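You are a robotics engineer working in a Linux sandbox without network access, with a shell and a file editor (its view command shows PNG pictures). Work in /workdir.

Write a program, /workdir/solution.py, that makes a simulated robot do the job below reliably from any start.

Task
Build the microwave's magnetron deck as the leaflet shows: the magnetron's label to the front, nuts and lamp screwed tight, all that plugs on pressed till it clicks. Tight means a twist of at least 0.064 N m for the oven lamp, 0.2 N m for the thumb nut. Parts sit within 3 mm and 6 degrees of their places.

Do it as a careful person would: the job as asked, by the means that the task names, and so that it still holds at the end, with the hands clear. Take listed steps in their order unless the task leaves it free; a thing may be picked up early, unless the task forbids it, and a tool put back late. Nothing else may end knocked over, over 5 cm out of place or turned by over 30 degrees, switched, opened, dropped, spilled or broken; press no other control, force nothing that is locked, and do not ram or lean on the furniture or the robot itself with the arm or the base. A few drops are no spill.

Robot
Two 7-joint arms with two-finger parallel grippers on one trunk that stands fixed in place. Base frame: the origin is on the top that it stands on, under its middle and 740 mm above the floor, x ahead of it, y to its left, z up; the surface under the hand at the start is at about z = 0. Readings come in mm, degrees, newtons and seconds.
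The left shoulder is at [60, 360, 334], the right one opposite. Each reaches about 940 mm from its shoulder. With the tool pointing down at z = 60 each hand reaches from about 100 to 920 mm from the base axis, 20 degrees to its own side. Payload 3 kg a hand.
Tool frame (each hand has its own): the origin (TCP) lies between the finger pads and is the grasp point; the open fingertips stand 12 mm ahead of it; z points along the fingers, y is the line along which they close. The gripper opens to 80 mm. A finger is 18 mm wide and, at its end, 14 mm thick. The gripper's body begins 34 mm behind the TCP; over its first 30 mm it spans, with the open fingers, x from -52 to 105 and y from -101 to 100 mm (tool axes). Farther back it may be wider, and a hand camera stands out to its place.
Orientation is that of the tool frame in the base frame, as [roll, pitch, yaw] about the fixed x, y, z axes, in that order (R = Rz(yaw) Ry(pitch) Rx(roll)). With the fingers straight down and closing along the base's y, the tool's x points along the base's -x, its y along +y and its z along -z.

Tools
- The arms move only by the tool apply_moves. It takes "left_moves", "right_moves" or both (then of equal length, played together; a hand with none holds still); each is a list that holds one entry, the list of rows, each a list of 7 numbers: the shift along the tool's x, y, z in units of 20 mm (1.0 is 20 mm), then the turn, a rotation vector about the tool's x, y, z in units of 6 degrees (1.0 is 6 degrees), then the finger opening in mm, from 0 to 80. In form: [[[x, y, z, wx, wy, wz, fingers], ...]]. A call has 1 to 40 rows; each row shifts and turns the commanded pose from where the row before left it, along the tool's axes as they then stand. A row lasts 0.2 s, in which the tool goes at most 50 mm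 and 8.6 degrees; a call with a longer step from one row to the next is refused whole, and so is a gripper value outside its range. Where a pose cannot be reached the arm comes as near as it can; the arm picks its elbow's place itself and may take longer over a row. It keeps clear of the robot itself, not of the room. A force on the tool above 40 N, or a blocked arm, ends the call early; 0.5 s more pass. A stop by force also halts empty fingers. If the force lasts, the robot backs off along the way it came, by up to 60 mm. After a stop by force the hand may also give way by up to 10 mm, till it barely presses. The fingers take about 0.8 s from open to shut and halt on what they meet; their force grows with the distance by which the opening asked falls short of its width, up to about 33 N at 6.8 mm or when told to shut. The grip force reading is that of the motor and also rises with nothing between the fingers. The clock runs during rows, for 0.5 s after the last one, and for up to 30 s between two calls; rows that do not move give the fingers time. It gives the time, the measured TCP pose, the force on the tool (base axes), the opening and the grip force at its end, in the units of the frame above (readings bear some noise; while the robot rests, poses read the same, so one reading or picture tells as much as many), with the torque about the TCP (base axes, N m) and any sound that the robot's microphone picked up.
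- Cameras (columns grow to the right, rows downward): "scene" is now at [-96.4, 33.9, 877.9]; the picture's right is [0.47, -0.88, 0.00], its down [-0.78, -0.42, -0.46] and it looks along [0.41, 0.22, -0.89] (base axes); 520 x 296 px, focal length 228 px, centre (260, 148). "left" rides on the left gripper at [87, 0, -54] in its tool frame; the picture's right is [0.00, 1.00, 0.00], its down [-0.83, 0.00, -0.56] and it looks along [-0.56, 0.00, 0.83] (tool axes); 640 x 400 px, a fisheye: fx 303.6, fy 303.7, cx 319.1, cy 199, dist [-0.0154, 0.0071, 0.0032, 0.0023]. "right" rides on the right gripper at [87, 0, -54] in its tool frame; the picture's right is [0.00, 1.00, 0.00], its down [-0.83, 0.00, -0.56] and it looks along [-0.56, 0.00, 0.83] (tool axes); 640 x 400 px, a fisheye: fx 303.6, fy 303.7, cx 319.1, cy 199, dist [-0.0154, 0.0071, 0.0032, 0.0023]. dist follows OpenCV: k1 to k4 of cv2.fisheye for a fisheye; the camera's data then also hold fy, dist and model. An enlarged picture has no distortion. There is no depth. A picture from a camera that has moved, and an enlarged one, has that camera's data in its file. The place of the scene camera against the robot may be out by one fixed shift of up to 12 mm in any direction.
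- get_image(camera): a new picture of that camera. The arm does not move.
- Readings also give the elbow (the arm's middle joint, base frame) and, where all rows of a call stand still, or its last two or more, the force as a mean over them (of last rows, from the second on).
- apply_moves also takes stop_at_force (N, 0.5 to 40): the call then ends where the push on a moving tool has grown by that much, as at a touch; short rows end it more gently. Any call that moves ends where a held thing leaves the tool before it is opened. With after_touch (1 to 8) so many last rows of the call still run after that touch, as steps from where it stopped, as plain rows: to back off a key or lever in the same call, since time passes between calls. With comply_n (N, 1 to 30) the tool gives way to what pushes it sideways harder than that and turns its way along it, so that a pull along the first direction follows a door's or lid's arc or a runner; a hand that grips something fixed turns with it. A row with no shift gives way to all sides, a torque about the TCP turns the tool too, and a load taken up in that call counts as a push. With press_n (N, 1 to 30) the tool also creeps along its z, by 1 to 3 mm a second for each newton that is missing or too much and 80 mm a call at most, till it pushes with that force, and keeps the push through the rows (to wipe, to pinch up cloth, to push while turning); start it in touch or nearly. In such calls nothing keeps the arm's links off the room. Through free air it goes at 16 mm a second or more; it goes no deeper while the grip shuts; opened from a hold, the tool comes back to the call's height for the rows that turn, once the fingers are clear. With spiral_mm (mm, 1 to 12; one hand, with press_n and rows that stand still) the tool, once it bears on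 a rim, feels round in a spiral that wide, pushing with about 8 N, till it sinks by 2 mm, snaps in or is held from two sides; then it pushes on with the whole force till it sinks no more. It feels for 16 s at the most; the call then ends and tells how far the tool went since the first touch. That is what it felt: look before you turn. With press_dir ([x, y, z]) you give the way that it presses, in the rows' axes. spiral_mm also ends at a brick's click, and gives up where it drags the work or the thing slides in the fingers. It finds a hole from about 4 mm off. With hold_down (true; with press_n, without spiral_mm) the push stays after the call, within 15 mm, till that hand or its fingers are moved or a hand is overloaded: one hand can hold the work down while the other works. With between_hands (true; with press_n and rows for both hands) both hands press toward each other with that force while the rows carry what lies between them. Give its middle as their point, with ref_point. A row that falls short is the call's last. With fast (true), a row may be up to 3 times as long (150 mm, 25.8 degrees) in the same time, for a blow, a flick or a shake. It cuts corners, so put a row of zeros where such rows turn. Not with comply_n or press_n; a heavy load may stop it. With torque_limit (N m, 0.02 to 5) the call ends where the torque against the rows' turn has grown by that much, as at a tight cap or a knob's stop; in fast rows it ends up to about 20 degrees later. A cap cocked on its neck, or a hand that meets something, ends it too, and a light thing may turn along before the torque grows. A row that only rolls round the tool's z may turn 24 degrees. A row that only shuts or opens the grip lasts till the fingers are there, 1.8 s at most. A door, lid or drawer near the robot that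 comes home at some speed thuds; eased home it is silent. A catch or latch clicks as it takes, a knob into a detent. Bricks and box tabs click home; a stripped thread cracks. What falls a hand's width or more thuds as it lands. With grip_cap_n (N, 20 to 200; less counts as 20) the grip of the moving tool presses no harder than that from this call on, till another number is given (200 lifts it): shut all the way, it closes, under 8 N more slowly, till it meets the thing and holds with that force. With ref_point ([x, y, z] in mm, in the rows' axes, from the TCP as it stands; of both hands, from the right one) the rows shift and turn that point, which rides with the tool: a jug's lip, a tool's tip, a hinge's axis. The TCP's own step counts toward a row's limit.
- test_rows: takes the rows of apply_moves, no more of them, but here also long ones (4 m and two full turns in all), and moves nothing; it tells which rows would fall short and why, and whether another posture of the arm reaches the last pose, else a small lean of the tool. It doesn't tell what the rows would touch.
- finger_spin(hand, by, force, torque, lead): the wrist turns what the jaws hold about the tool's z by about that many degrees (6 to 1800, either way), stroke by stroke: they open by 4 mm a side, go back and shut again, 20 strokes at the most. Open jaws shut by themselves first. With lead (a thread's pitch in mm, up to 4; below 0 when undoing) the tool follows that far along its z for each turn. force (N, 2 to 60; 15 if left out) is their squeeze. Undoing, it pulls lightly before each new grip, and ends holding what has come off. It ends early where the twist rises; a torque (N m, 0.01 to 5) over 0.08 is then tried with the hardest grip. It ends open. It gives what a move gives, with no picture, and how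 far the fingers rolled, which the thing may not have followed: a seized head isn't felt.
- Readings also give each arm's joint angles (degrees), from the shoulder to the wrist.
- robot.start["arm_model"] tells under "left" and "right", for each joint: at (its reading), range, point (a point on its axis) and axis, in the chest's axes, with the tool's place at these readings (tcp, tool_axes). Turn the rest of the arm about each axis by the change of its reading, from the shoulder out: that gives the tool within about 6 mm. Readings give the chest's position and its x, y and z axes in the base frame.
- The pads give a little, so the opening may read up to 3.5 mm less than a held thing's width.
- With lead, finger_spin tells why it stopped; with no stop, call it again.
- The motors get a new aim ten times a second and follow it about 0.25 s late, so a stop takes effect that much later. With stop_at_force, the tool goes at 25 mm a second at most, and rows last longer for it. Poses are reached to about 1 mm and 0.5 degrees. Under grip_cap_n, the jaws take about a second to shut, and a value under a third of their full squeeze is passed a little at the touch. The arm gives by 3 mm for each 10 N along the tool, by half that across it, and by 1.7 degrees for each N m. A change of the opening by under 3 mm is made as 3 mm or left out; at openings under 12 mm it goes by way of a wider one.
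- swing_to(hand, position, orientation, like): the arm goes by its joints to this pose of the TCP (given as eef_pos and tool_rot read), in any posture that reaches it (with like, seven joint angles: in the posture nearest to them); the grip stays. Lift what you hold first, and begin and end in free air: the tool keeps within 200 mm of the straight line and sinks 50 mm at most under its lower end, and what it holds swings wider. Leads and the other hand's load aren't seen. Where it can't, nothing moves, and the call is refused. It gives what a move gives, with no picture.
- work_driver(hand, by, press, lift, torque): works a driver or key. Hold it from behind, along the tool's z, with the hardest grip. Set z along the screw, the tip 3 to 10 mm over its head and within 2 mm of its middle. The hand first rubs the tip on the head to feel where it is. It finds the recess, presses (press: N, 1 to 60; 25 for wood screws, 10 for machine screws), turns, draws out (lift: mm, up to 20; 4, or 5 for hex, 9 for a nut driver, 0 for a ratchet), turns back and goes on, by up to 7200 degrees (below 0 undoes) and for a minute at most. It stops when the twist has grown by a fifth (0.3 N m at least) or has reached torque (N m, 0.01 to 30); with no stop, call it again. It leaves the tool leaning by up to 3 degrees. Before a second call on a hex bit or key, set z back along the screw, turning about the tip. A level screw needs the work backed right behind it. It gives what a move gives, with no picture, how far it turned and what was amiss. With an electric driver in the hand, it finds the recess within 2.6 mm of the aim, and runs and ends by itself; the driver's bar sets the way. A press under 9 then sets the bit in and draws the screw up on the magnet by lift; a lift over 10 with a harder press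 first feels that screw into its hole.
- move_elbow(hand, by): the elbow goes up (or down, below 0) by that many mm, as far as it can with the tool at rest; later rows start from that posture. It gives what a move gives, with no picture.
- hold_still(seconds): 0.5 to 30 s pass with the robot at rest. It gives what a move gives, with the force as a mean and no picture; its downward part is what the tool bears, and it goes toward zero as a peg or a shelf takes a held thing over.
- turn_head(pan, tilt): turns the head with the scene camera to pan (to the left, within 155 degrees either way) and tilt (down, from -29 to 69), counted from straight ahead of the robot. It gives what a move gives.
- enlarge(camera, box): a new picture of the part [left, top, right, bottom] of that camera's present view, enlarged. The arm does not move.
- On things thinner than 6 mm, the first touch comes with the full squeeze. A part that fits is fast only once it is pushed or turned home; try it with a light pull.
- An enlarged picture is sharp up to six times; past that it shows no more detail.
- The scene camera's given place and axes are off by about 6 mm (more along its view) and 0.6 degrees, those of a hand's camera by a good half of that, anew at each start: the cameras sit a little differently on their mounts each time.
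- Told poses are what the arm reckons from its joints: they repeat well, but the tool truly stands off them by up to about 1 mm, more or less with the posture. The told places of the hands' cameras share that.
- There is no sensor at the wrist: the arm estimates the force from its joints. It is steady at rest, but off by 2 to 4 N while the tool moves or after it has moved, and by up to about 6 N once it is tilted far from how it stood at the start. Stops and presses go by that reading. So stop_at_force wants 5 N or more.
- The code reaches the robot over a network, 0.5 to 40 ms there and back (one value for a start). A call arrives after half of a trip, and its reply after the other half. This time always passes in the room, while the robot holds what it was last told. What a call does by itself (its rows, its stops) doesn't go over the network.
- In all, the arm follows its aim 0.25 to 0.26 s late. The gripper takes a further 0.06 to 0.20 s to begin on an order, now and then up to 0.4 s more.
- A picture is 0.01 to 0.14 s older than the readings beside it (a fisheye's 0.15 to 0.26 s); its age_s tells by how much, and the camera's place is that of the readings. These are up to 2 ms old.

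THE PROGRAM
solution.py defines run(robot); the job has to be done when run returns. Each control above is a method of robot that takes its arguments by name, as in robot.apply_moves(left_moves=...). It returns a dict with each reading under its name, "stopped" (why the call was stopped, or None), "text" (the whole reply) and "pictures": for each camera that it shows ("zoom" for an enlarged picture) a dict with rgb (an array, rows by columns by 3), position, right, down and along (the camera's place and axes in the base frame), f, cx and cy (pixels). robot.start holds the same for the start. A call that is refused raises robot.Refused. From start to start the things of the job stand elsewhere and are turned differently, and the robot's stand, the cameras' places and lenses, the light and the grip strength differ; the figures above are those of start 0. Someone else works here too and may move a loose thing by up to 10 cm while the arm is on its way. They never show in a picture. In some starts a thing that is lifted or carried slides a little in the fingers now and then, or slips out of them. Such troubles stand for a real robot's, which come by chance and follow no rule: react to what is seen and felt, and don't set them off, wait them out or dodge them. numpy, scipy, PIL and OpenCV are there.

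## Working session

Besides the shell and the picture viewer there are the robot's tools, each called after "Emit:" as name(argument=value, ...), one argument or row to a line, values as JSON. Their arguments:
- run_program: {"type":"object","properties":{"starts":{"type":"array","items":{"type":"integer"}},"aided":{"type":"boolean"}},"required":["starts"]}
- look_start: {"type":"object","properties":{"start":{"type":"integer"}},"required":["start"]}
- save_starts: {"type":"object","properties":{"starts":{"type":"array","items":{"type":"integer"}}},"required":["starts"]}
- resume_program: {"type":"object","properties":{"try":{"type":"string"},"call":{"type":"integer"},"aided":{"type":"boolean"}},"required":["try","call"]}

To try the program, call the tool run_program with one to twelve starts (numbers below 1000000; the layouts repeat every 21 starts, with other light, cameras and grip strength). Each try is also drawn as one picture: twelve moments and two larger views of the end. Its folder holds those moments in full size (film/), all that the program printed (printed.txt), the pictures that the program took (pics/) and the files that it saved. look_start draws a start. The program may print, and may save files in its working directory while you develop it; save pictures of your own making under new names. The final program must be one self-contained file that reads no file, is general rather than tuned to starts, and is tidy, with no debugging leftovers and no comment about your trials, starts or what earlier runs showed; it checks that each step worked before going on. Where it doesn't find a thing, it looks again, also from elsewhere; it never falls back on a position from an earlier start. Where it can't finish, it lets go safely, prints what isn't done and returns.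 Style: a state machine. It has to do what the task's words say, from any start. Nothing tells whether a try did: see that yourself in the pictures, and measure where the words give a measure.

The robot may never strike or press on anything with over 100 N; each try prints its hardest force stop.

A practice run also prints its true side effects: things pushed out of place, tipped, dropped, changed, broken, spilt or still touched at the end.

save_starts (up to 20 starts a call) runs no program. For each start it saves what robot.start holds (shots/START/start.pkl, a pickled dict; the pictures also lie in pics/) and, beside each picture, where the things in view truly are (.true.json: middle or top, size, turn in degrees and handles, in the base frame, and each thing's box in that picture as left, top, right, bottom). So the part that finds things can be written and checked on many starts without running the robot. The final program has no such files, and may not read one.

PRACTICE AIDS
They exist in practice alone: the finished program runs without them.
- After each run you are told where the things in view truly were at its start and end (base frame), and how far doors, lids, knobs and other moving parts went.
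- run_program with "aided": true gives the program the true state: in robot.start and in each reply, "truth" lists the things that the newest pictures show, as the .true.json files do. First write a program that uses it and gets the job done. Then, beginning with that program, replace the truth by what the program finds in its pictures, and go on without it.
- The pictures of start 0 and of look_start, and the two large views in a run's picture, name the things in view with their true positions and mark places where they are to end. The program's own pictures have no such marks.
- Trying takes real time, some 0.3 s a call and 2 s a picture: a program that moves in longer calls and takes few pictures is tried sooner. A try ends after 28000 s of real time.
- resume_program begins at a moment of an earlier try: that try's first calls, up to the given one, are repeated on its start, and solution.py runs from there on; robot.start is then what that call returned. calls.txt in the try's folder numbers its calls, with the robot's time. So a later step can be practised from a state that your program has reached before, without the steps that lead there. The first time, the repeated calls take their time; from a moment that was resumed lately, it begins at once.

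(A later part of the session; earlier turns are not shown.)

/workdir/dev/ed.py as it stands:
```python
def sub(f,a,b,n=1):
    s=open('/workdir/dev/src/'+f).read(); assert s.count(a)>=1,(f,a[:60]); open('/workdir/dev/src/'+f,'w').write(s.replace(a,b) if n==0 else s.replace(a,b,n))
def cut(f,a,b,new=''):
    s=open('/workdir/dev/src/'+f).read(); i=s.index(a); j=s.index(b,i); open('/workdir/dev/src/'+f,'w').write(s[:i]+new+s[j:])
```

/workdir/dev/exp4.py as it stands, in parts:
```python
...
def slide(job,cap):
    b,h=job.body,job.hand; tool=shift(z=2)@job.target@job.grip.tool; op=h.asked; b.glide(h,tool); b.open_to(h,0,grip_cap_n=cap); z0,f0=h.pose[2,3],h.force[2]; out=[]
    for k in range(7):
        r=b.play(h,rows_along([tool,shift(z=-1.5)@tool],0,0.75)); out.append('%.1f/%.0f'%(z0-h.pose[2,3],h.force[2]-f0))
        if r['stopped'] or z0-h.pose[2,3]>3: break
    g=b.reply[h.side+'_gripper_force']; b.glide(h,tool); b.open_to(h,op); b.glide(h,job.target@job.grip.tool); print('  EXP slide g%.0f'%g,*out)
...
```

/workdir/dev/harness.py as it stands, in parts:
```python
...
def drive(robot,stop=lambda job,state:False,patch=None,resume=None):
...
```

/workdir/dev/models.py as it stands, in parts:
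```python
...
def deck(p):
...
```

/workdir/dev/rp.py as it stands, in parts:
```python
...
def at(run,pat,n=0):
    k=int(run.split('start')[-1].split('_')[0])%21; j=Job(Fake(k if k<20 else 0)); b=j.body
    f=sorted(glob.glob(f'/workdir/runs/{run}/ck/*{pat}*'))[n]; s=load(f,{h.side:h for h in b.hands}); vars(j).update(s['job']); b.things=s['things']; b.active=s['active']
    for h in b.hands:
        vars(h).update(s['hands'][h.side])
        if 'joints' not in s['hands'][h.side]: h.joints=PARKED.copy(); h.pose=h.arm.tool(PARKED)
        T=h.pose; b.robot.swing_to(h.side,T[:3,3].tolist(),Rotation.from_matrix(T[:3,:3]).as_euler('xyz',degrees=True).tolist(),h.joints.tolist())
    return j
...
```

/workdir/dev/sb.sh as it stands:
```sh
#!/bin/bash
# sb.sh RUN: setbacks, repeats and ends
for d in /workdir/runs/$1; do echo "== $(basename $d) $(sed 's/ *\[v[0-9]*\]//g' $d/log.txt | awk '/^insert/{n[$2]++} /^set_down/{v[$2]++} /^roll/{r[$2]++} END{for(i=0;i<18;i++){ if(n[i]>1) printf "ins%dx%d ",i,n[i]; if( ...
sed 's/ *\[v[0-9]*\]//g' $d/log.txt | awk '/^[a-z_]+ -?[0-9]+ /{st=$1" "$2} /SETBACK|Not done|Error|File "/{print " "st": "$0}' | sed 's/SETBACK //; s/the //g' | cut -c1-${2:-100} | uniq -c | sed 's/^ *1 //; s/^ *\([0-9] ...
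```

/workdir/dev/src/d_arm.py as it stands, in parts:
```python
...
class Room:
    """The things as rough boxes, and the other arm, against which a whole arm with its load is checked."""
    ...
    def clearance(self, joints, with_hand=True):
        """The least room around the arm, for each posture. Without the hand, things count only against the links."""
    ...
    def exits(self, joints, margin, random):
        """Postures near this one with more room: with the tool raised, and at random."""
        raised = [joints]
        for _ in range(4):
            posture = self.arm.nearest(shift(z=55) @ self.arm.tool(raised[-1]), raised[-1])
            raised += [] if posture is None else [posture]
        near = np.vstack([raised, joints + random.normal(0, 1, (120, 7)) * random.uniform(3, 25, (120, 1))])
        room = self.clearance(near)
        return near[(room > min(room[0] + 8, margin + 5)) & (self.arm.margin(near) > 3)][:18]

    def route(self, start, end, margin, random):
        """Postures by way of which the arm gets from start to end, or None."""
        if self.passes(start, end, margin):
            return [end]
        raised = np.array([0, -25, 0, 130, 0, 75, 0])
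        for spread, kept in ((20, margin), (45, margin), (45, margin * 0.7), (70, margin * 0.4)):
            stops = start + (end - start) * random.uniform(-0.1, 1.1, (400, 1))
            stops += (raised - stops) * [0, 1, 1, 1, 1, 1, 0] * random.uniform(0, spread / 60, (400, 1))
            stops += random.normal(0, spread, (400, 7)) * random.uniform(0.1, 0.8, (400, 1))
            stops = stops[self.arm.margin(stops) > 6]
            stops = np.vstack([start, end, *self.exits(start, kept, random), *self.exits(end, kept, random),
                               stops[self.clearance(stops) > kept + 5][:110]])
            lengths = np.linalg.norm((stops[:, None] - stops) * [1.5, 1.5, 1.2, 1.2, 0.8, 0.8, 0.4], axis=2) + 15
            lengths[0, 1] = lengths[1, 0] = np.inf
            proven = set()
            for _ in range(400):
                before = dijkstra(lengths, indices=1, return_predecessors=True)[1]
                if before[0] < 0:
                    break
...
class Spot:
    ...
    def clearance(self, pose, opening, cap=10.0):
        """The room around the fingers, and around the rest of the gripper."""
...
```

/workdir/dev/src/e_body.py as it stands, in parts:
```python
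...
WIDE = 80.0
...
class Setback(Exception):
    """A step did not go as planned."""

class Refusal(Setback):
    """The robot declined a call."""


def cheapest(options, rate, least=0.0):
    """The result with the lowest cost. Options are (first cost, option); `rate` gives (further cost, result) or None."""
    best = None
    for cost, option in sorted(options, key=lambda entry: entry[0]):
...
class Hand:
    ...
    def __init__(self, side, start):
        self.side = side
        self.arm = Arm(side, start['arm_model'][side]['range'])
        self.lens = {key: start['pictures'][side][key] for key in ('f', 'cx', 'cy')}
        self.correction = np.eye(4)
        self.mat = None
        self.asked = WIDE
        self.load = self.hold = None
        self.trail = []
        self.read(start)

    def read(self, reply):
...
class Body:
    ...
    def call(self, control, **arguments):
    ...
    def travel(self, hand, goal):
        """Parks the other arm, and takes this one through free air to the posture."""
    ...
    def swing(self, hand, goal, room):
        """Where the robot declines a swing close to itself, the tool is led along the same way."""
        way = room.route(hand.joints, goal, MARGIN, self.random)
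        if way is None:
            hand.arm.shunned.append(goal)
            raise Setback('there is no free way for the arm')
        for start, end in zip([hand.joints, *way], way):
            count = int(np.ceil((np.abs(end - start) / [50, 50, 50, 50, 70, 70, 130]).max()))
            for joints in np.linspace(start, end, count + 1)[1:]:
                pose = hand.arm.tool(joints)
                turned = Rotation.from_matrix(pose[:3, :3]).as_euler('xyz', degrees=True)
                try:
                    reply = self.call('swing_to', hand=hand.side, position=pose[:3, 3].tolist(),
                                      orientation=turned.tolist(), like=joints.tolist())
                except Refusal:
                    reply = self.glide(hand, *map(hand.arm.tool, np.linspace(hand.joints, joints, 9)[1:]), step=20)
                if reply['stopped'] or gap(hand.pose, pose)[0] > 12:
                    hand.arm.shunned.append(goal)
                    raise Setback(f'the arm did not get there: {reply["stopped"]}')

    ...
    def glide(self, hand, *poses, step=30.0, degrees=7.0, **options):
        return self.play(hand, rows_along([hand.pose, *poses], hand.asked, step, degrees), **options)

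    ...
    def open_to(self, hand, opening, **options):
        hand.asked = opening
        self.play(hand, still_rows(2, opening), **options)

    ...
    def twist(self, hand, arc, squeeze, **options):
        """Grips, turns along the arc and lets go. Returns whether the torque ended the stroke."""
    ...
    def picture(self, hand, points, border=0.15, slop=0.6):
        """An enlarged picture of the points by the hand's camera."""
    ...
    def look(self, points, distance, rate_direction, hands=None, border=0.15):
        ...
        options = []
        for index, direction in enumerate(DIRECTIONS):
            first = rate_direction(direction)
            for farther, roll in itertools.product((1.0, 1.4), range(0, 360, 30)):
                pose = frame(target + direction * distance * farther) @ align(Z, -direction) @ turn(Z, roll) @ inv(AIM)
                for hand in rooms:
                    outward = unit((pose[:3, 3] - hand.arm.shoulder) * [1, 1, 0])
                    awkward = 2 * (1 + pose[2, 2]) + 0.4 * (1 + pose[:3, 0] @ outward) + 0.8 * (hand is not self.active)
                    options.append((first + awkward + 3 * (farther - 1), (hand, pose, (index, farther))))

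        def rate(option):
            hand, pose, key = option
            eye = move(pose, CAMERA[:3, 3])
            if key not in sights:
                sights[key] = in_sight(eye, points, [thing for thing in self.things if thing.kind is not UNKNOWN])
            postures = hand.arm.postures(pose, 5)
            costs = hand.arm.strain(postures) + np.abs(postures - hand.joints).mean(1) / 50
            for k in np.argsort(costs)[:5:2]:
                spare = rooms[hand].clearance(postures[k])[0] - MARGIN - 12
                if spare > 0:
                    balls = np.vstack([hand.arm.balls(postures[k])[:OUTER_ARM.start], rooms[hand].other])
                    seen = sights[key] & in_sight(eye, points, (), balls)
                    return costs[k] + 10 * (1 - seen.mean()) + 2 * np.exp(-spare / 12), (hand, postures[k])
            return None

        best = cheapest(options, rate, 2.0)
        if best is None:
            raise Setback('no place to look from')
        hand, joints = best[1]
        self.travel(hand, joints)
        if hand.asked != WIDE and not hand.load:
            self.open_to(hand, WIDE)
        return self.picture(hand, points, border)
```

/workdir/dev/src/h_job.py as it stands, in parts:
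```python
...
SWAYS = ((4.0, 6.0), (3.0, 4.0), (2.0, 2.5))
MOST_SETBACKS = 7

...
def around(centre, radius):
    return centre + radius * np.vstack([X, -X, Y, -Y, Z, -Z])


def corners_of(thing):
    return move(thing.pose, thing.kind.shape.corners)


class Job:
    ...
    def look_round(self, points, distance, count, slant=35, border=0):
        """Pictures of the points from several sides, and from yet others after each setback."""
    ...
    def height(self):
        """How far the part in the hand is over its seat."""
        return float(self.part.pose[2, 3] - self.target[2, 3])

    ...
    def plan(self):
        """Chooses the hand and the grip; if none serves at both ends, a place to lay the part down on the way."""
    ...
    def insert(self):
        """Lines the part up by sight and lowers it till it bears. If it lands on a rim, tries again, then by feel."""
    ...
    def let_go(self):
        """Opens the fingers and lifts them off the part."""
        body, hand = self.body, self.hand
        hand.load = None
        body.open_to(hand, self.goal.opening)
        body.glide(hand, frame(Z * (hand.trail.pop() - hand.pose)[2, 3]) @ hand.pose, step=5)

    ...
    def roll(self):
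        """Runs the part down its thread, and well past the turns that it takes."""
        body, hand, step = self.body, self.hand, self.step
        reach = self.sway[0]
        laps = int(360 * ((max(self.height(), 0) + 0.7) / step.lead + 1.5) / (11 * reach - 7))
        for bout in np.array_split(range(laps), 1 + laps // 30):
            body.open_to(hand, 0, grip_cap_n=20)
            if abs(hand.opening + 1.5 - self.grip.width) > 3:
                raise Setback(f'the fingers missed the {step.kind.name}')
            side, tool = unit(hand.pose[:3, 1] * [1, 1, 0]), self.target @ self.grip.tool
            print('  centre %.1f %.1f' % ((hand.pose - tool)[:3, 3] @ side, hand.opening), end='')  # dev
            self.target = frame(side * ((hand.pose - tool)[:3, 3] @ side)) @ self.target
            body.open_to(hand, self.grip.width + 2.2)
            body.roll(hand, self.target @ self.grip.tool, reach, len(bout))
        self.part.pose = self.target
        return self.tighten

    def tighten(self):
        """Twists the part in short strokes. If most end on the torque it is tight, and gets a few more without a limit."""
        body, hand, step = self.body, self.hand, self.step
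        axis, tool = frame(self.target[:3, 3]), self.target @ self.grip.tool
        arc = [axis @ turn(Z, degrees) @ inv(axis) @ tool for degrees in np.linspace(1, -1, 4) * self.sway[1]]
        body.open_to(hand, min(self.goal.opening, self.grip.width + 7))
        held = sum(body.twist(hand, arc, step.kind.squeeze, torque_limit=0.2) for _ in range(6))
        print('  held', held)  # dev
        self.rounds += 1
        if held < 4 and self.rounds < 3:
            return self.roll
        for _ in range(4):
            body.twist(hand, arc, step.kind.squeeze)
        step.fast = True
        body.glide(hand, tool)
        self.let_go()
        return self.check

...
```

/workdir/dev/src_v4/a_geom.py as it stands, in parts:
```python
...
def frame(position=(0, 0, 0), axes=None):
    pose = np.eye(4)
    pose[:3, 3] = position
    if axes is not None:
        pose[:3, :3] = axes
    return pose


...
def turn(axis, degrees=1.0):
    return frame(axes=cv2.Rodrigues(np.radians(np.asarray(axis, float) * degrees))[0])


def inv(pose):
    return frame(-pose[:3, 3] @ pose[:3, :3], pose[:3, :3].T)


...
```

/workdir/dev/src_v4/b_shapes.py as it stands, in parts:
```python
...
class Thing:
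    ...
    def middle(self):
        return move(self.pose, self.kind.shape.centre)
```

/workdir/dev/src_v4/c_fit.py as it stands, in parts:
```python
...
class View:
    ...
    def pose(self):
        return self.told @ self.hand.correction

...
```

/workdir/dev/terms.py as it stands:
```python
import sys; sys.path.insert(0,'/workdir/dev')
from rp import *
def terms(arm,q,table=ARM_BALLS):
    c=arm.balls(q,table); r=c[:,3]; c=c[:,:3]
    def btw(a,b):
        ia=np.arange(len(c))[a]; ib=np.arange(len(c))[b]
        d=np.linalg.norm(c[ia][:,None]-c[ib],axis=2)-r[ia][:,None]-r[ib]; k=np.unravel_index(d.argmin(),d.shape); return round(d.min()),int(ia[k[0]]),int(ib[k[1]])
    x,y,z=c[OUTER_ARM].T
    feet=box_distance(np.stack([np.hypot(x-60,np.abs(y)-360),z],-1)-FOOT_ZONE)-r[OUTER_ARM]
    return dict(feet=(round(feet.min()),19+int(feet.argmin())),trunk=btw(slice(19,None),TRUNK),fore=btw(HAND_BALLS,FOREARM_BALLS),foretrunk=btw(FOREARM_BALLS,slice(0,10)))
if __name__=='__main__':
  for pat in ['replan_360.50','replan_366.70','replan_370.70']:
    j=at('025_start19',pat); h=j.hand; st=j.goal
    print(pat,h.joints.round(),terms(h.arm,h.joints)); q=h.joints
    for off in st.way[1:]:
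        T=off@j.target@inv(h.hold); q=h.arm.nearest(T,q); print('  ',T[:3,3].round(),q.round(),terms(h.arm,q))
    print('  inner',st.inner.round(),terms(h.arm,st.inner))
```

```bash
cd /workdir/dev; cat sweep.py; ./sb.sh '025_start12'; sed 's/ *\[v[0-9]*\]//g' ../runs/025_start12/log.txt | grep -B4 -A3 'no free way' | cut -c1-160 | head -40; cat /tmp/sweep0.txt | tail -3; pgrep -af sweep
```

```text
"""sweep.py SEED layouts…: plans whole jobs offline; SEED>0 moves the parts at random first"""
from rp import *
import io,contextlib
seed=int(sys.argv[1])
for k in map(int,sys.argv[2:]):
    f=sorted(glob.glob(f'/workdir/runs/*_start{k}/ck/003_*'))[-1]; j=at(f.split('/')[3],'003_'); b=j.body; t0=time.time(); j.steps=leaflet_steps(); j.step=j.steps[0]; j.part=None
    deck=b.known(DECK)[0]; R=np.random.default_rng(seed*100+k); out=[]
    deck.pose=frame(best_pull(deck,deck.middle,[(-110,-75,0),(-190,-50,0)],[t for t in b.things if t.kind in PARTS or t.kind in TRAYS]))@deck.pose
    for i,st in enumerate(j.steps):
        j.step=st
        if not j.loose(st.kind): out.append(f'{i}:MISSING'); j.part=Thing(st.kind,j.seat()); b.things.append(j.part); st.part=j.part; continue
        j.part=part=min(j.loose(st.kind),key=lambda p:np.linalg.norm(p.middle-j.seat()[:3,3])); log=''
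        if seed:
            for _ in range(50):
                d=part.kind.downs[R.integers(len(part.kind.downs))]
                T=frame(part.middle*[1,1,0]+turn(Z,R.uniform(0,360))[:3,0]*R.uniform(20,100))@turn(Z,R.uniform(0,360))@part.kind.resting(d)
                if b.on_table(T[:3,3],30) and Spot([t for t in b.things if t is not part],T[:3,3]).distance(move(T,part.kind.shape.wires)+Z*3).min()>2.5: part.pose=T; break
        p0=part.pose.copy(); m0=part.middle
        for n in range(6):
            try:
                with contextlib.redirect_stdout(io.StringIO()):
                    if not seed: j.look_round(np.vstack([corners_of(part), around(part.middle, 32)]), 200 + part.kind.shape.radius, 2, border=0.2)
                    j.plan(); h=j.hand; b.travel(h,j.source.joints); h.load,h.hold=part,inv(j.grip.tool)
                    try: b.travel(h,j.goal.joints)
                    finally: h.load=None; part.pose=p0
                if j.direct: break
                log+='v'; part.pose=p0=j.goal.at
            except Setback as e:
                log+='R' if 'free way' in str(e) else 'L' if 'look' in str(e) else 'N'; j.setbacks+=1
                if j.grip: j.tried.append((j.grip,j.hand))
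        else: log+='FAIL%s%s'%(m0.round().tolist(),part.pose[2,:3].round(1).tolist())
        if log: out.append(f'{i}:{log}')
        part.pose=j.seat(); st.part=part; j.settle()
    print(seed,k,*out,'%.0fs'%(time.time()-t0),flush=True)
== 025_start12 via2x1 end t=866.10 real 1302 cpu 183
 study 2: there is no free way for arm
 plan 2: there is no way to bring cutout to its seat
 study 2: there is no free way for arm
 plan 2: there is no way to bring cutout to its seat
settle 1 magnetron t=277.60 real 542 cpu 78
study 2 cutout t=277.60 real 542 cpu 78
  TRUE [ 98. 234.  10.] yaw -162.0 tilt 90 mine [-1.  -0.6 -0.8] 
  at [195.3 115.3 169.5] [ 1.1  3.3 -0.9]
SETBACK there is no free way for the arm
recover 2 cutout t=284.30 real 576 cpu 92
study 2 cutout t=284.30 real 576 cpu 92
  study 0.52 [1.8 1.5] [ 98. 235.   9.] [-0.99 -0.14 -0.  ]
--
recover 2 cutout t=312.50 real 617 cpu 99
study 2 cutout t=312.50 real 617 cpu 99
  TRUE [ 98. 234.  10.] yaw -162.0 tilt 90 mine [ 0.1  0.7 -0.5] 
  at [186.8 129.  183.2] [ 0.4  2.5 -1.3]
SETBACK there is no free way for the arm
recover 2 cutout t=318.70 real 651 cpu 114
study 2 cutout t=318.70 real 651 cpu 114
  study 0.57 [1.6 0.2] [ 97. 235.   8.] [-0.98 -0.2  -0.  ]
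0 15 16:v 159s
0 16 0:RR 10:v 238s
0 17 10:v 200s
```

```bash
cd /workdir/dev; pkill -f sweep.py; grep -l crack ../runs/*/texts.txt | head; python3 - <<'E'
from ed import *
# route with history
sub('d_arm.py','''    def route(self, start, end, margin, random):
        """Postures by way of which the arm gets from start to end, or None."""''','''    def route(self, start, end, margin, random, passed):
        """Postures by way of which the arm gets from start to end, or None. It has lately come through `passed`."""''')
sub('d_arm.py',"stops = np.vstack([start, end, *self.exits(start","stops = np.vstack([start, end, *passed, *self.exits(start")
sub('e_body.py','''class Refusal(Setback):
    """The robot declined a call."""
''','''class Refusal(Setback):
    """The robot declined a call."""


class DeadEnd(Setback):
    """The arm found no way to a posture."""
''')
sub('e_body.py','''        self.trail = []
        self.read(start)''','''        self.trail = []
        self.passed = deque(maxlen=12)
        self.read(start)''')
sub('e_body.py','''MARGIN, self.random)
        if way is None:
            hand.arm.shunned.append(goal)
            raise Setback('there is no free way for the arm')
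        for start, end in zip([hand.joints, *way], way):
''','''MARGIN, self.random, hand.passed)
        if way is None:
            hand.arm.shunned.append(goal)
            raise DeadEnd('there is no free way for the arm')
        for start, end in zip([hand.joints, *way], way):
            hand.passed.append(start)
''')
cut('e_body.py',"        best = cheapest(options, rate, 2.0)","        return self.picture(hand, points, border)\n",'''        for _ in range(4):
            best = cheapest(options, rate, 2.0)
            if best is None:
                break
            hand, joints = best[1]
            with contextlib.suppress(DeadEnd):
                self.travel(hand, joints)
                if hand.asked != WIDE:
                    self.open_to(hand, WIDE)
                return self.picture(hand, points, border)
        raise Setback('there is no place to look from')
@@''')
sub('e_body.py',"@@        return self.picture(hand, points, border)\n","")
sub('h_job.py',"laps = int(360 * ((max(self.height(), 0) + 0.7) / step.lead + 1.5) / (11 * reach - 7))","laps = int(360 * (1.6 * max(self.height(), 0) / step.lead + 3.5) / (11 * reach - 7))")
cut('h_job.py','''        """Twists the part in short strokes.''','''        body.glide(hand, tool)
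        self.let_go()''','''        """Twists the part in short strokes till most of them end on the torque, and then on till the pads slide."""
        body, hand, step = self.body, self.hand, self.step
        axis, tool, stroke = frame(self.target[:3, 3]), self.target @ self.grip.tool, 2 * self.sway[1]
        arc = [axis @ turn(Z, degrees) @ inv(axis) @ tool for degrees in np.linspace(stroke / 2, -stroke / 2, 4)]
        body.open_to(hand, min(self.goal.opening, self.grip.width + 7))
        self.rounds += 1
        firmness = 0
        for _ in range(int(8 + 90 / stroke)):
            firmness = max(0, firmness + (1 if body.twist(hand, arc, step.kind.squeeze, torque_limit=0.2) else -1))
            print(firmness, end='')  # dev
            if firmness == FIRM:
                break
        print(' held')  # dev
        if firmness < FIRM and self.rounds % 2:
            return self.roll
        for _ in range(int(2 + 60 / stroke)):
            body.twist(hand, arc, step.kind.squeeze)
        step.fast = firmness == FIRM or self.rounds >= 6
        self.tried.append((self.grip, hand))
''')
sub('h_job.py',"MOST_SETBACKS = 7","FIRM = 4\nMOST_SETBACKS = 10")
E
head -22 src/a_geom.py; sed -n '/^    def look/,$p' src/e_body.py | tail -16
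```

```text
import contextlib
import heapq
import itertools
from dataclasses import dataclass, field
from functools import cache, cached_property, lru_cache, reduce

import cv2
import numpy as np
from scipy.sparse.csgraph import dijkstra
from scipy.spatial import ConvexHull
from scipy.spatial.transform import Rotation

# ---------------------------------------------------------------------------
# Rigid motions (4 x 4 matrices; mm and degrees)
# ---------------------------------------------------------------------------

X, Y, Z = np.eye(3)


def unit(v):
    v = np.asarray(v, float)
    return v / np.maximum(np.linalg.norm(v, axis=-1, keepdims=True), 1e-12)
                    return costs[k] + 10 * (1 - seen.mean()) + 2 * np.exp(-spare / 12), (hand, postures[k])
            return None

        for _ in range(4):
            best = cheapest(options, rate, 2.0)
            if best is None:
                break
            hand, joints = best[1]
            with contextlib.suppress(DeadEnd):
                self.travel(hand, joints)
                if hand.asked != WIDE:
                    self.open_to(hand, WIDE)
                return self.picture(hand, points, border)
        raise Setback('there is no place to look from')
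```

```bash
cd /workdir/dev; python3 - <<'E'
from ed import *
sub('a_geom.py',"import itertools\n","import itertools\nfrom collections import deque\n")
E
cat > build.py <<'E'
"""build.py [OUT]: joins src/*.py without the dev lines"""
import glob,sys,re
head=open('/workdir/dev/head.txt').read()
text=head+'\n\n\n'.join(''.join(l for l in open(f) if not l.rstrip().endswith('# dev')).strip('\n') for f in sorted(glob.glob('/workdir/dev/src/*.py')))+'\n'
out=sys.argv[1] if len(sys.argv)>1 else '/workdir/solution.py'
compile(text,out,'exec'); open(out,'w').write(text); print(len(text.split('\n')),'lines')
E
cat > head.txt <<'E'
"""Builds the microwave's magnetron deck.

The hand cameras find the things by fitting models of their shapes to the pictures. A state machine (`Job`) then takes
the leaflet's steps in order: it looks at the part, picks it up, lines it up over its seat by sight, presses or screws it
home, and checks the result before it goes on.
"""

E
python3 build.py /tmp/sol.py; python3 -m pyflakes /tmp/sol.py 2>&1 | head
cat > ../solution.py <<'E'
import sys,os; sys.path.insert(0,'/workdir/dev')
import harness
def run(robot):
    harness.drive(robot)
E
cat > /tmp/t3.py <<'E'
import sys; sys.path[:0]=['/workdir/dev']
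from rp import *
j=at('025_start19','plan_327.70'); j.plan(); print(j.goal.inner.round(), j.goal.joints.round())
j=at('025_start12','study_277.60'); t=time.time(); j.look_round(np.vstack([corners_of(j.part), around(j.part.middle, 32)]), 215, 2, border=0.2); print(time.time()-t)
E
python3 /tmp/t3.py; free -m | head -2
```

```text
2455 lines
python3.13: No module named pyflakes
  plan 14.8 right lean -45 width 30 direct True open 44 44 way 2 3
[ -56.  -30.  115.  166. -144.   24. -149.] [ -30.  -38.   87.  162. -145.    4. -150.]
               total        used        free      shared  buff/cache   available
Mem:            3984         384        3064          13         782        3600Traceback (most recent call last):
  File "/tmp/t3.py", line 4, in <module>
    j=at('025_start12','study_277.60'); t=time.time(); j.look_round(np.vstack([corners_of(j.part), around(j.part.middle, 32)]), 215, 2, border=0.2); print(time.time()-t)
                                                       ~~~~~~~~~~~~^^^^^^^^^^^^^^^^^^^^^^^^^^^^^^^^^^^^^^^^^^^^^^^^^^^^^^^^^^^^^^^^^^^^^^^^^^^^^^^^
  File "/workdir/dev/src/h_job.py", line 89, in look_round
    views.append(self.body.look(points, distance, from_above(slant, used), border=border))
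                 ~~~~~~~~~~~~~~^^^^^^^^^^^^^^^^^^^^^^^^^^^^^^^^^^^^^^^^^^^^^^^^^^^^^^^^^^
  File "/workdir/dev/src/e_body.py", line 287, in look
    raise Setback('there is no place to look from')
lib.Setback: there is no place to look from
```

```bash
cd /workdir/dev; cat > /tmp/t3.py <<'E'
import sys; sys.path[:0]=['/workdir/dev']
from terms import *
j=at('025_start12','study_277.60'); b=j.body
old=Room.route
def route(s,a,e,m,r,p):
    t=time.time(); w=old(s,a,e,m,r,p); print('route',s.arm.shoulder[1],a.round(),e.round(),s.clearance([a,e]).round(),w and len(w),'%.0fs'%(time.time()-t),terms(s.arm,e),s.arm.tool(e)[:3,3].round()); return w
Room.route=route
try: j.look_round(np.vstack([corners_of(j.part), around(j.part.middle, 32)]), 215, 2, border=0.2)
except Setback as e: print(e)
print([(t.kind.name,t.middle.round()) for t in b.things if np.linalg.norm(t.middle-j.part.middle)<300])
E
python3 /tmp/t3.py
```

```text
route 360.0 [  4. -30.  10. 156.  10.  78.   8.] [ 29.  -9.  26. 152.  15.  80.  51.] [122.  93.] 1 0s {'feet': (124, 45), 'trunk': (126, 45, 5), 'fore': (127, 40, 19), 'foretrunk': (144, 17, 9)} [179. 132. 188.]
route 360.0 [ 29.  -9.  26. 152.  15.  80.  51.] [ 36. -21. 107. 151.   2.  82.  21.] [93. 36.] None 7s {'feet': (101, 43), 'trunk': (86, 41, 0), 'fore': (147, 40, 19), 'foretrunk': (143, 17, 6)} [-71. 186. 144.]
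route 360.0 [ 29.  -9.  26. 152.  15.  80.  51.] [ 89.  33.  64. 148. -37.  99.  16.] [93. 51.] None 11s {'feet': (54, 41), 'trunk': (34, 41, 0), 'fore': (133, 40, 19), 'foretrunk': (166, 17, 6)} [-91. 233. 126.]
route 360.0 [ 29.  -9.  26. 152.  15.  80.  51.] [ 57. -65. 107. 147.  27.  93. -34.] [93. 81.] None 11s {'feet': (82, 41), 'trunk': (57, 41, 0), 'fore': (124, 28, 19), 'foretrunk': (133, 19, 6)} [-86. 206. 131.]
route 360.0 [ 29.  -9.  26. 152.  15.  80.  51.] [ 78. -38.  55. 166.  17.  75.  56.] [93. 36.] None 9s {'feet': (77, 45), 'trunk': (53, 39, 6), 'fore': (131, 40, 19), 'foretrunk': (95, 19, 6)} [-32. 186. 182.]
there is no place to look from
[('deck', array([313., 149.,  30.])), ('magnetron', array([312., 260.,  73.])), ('gasket', array([313., 259.,  38.])), ('cutout', array([ 97., 233.,   9.])), ('grommet', array([142., 224.,   6.]))]
```

```bash
cd /workdir/dev; python3 - <<'E'
from ed import *
sub('e_body.py',"""                    options.append((first + awkward + 3 * (farther - 1), (hand, pose, (index, farther))))""","""                    behind = max(0, 90 - pose[0, 3]) / 30
                    options.append((first + awkward + behind + 3 * (farther - 1), (hand, pose, (index, farther))))""")
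sub('e_body.py',"""                return self.picture(hand, points, border)
        raise""","""                return self.picture(hand, points, border)
            options = [entry for entry in options if gap(entry[1][1], hand.arm.tool(joints))[0] > 100]
        raise""")
E
python3 /tmp/t3.py | cut -c1-120
```

```text
route 360.0 [  4. -30.  10. 156.  10.  78.   8.] [ 29.  -9.  26. 152.  15.  80.  51.] [122.  93.] 1 0s {'feet': (124, 45
route 360.0 [ 29.  -9.  26. 152.  15.  80.  51.] [ 24. -29.  21. 165.  13.  77. -64.] [93. 43.] 1 0s {'feet': (100, 41),
[('deck', array([313., 149.,  30.])), ('magnetron', array([312., 260.,  73.])), ('gasket', array([313., 259.,  38.])), (
```

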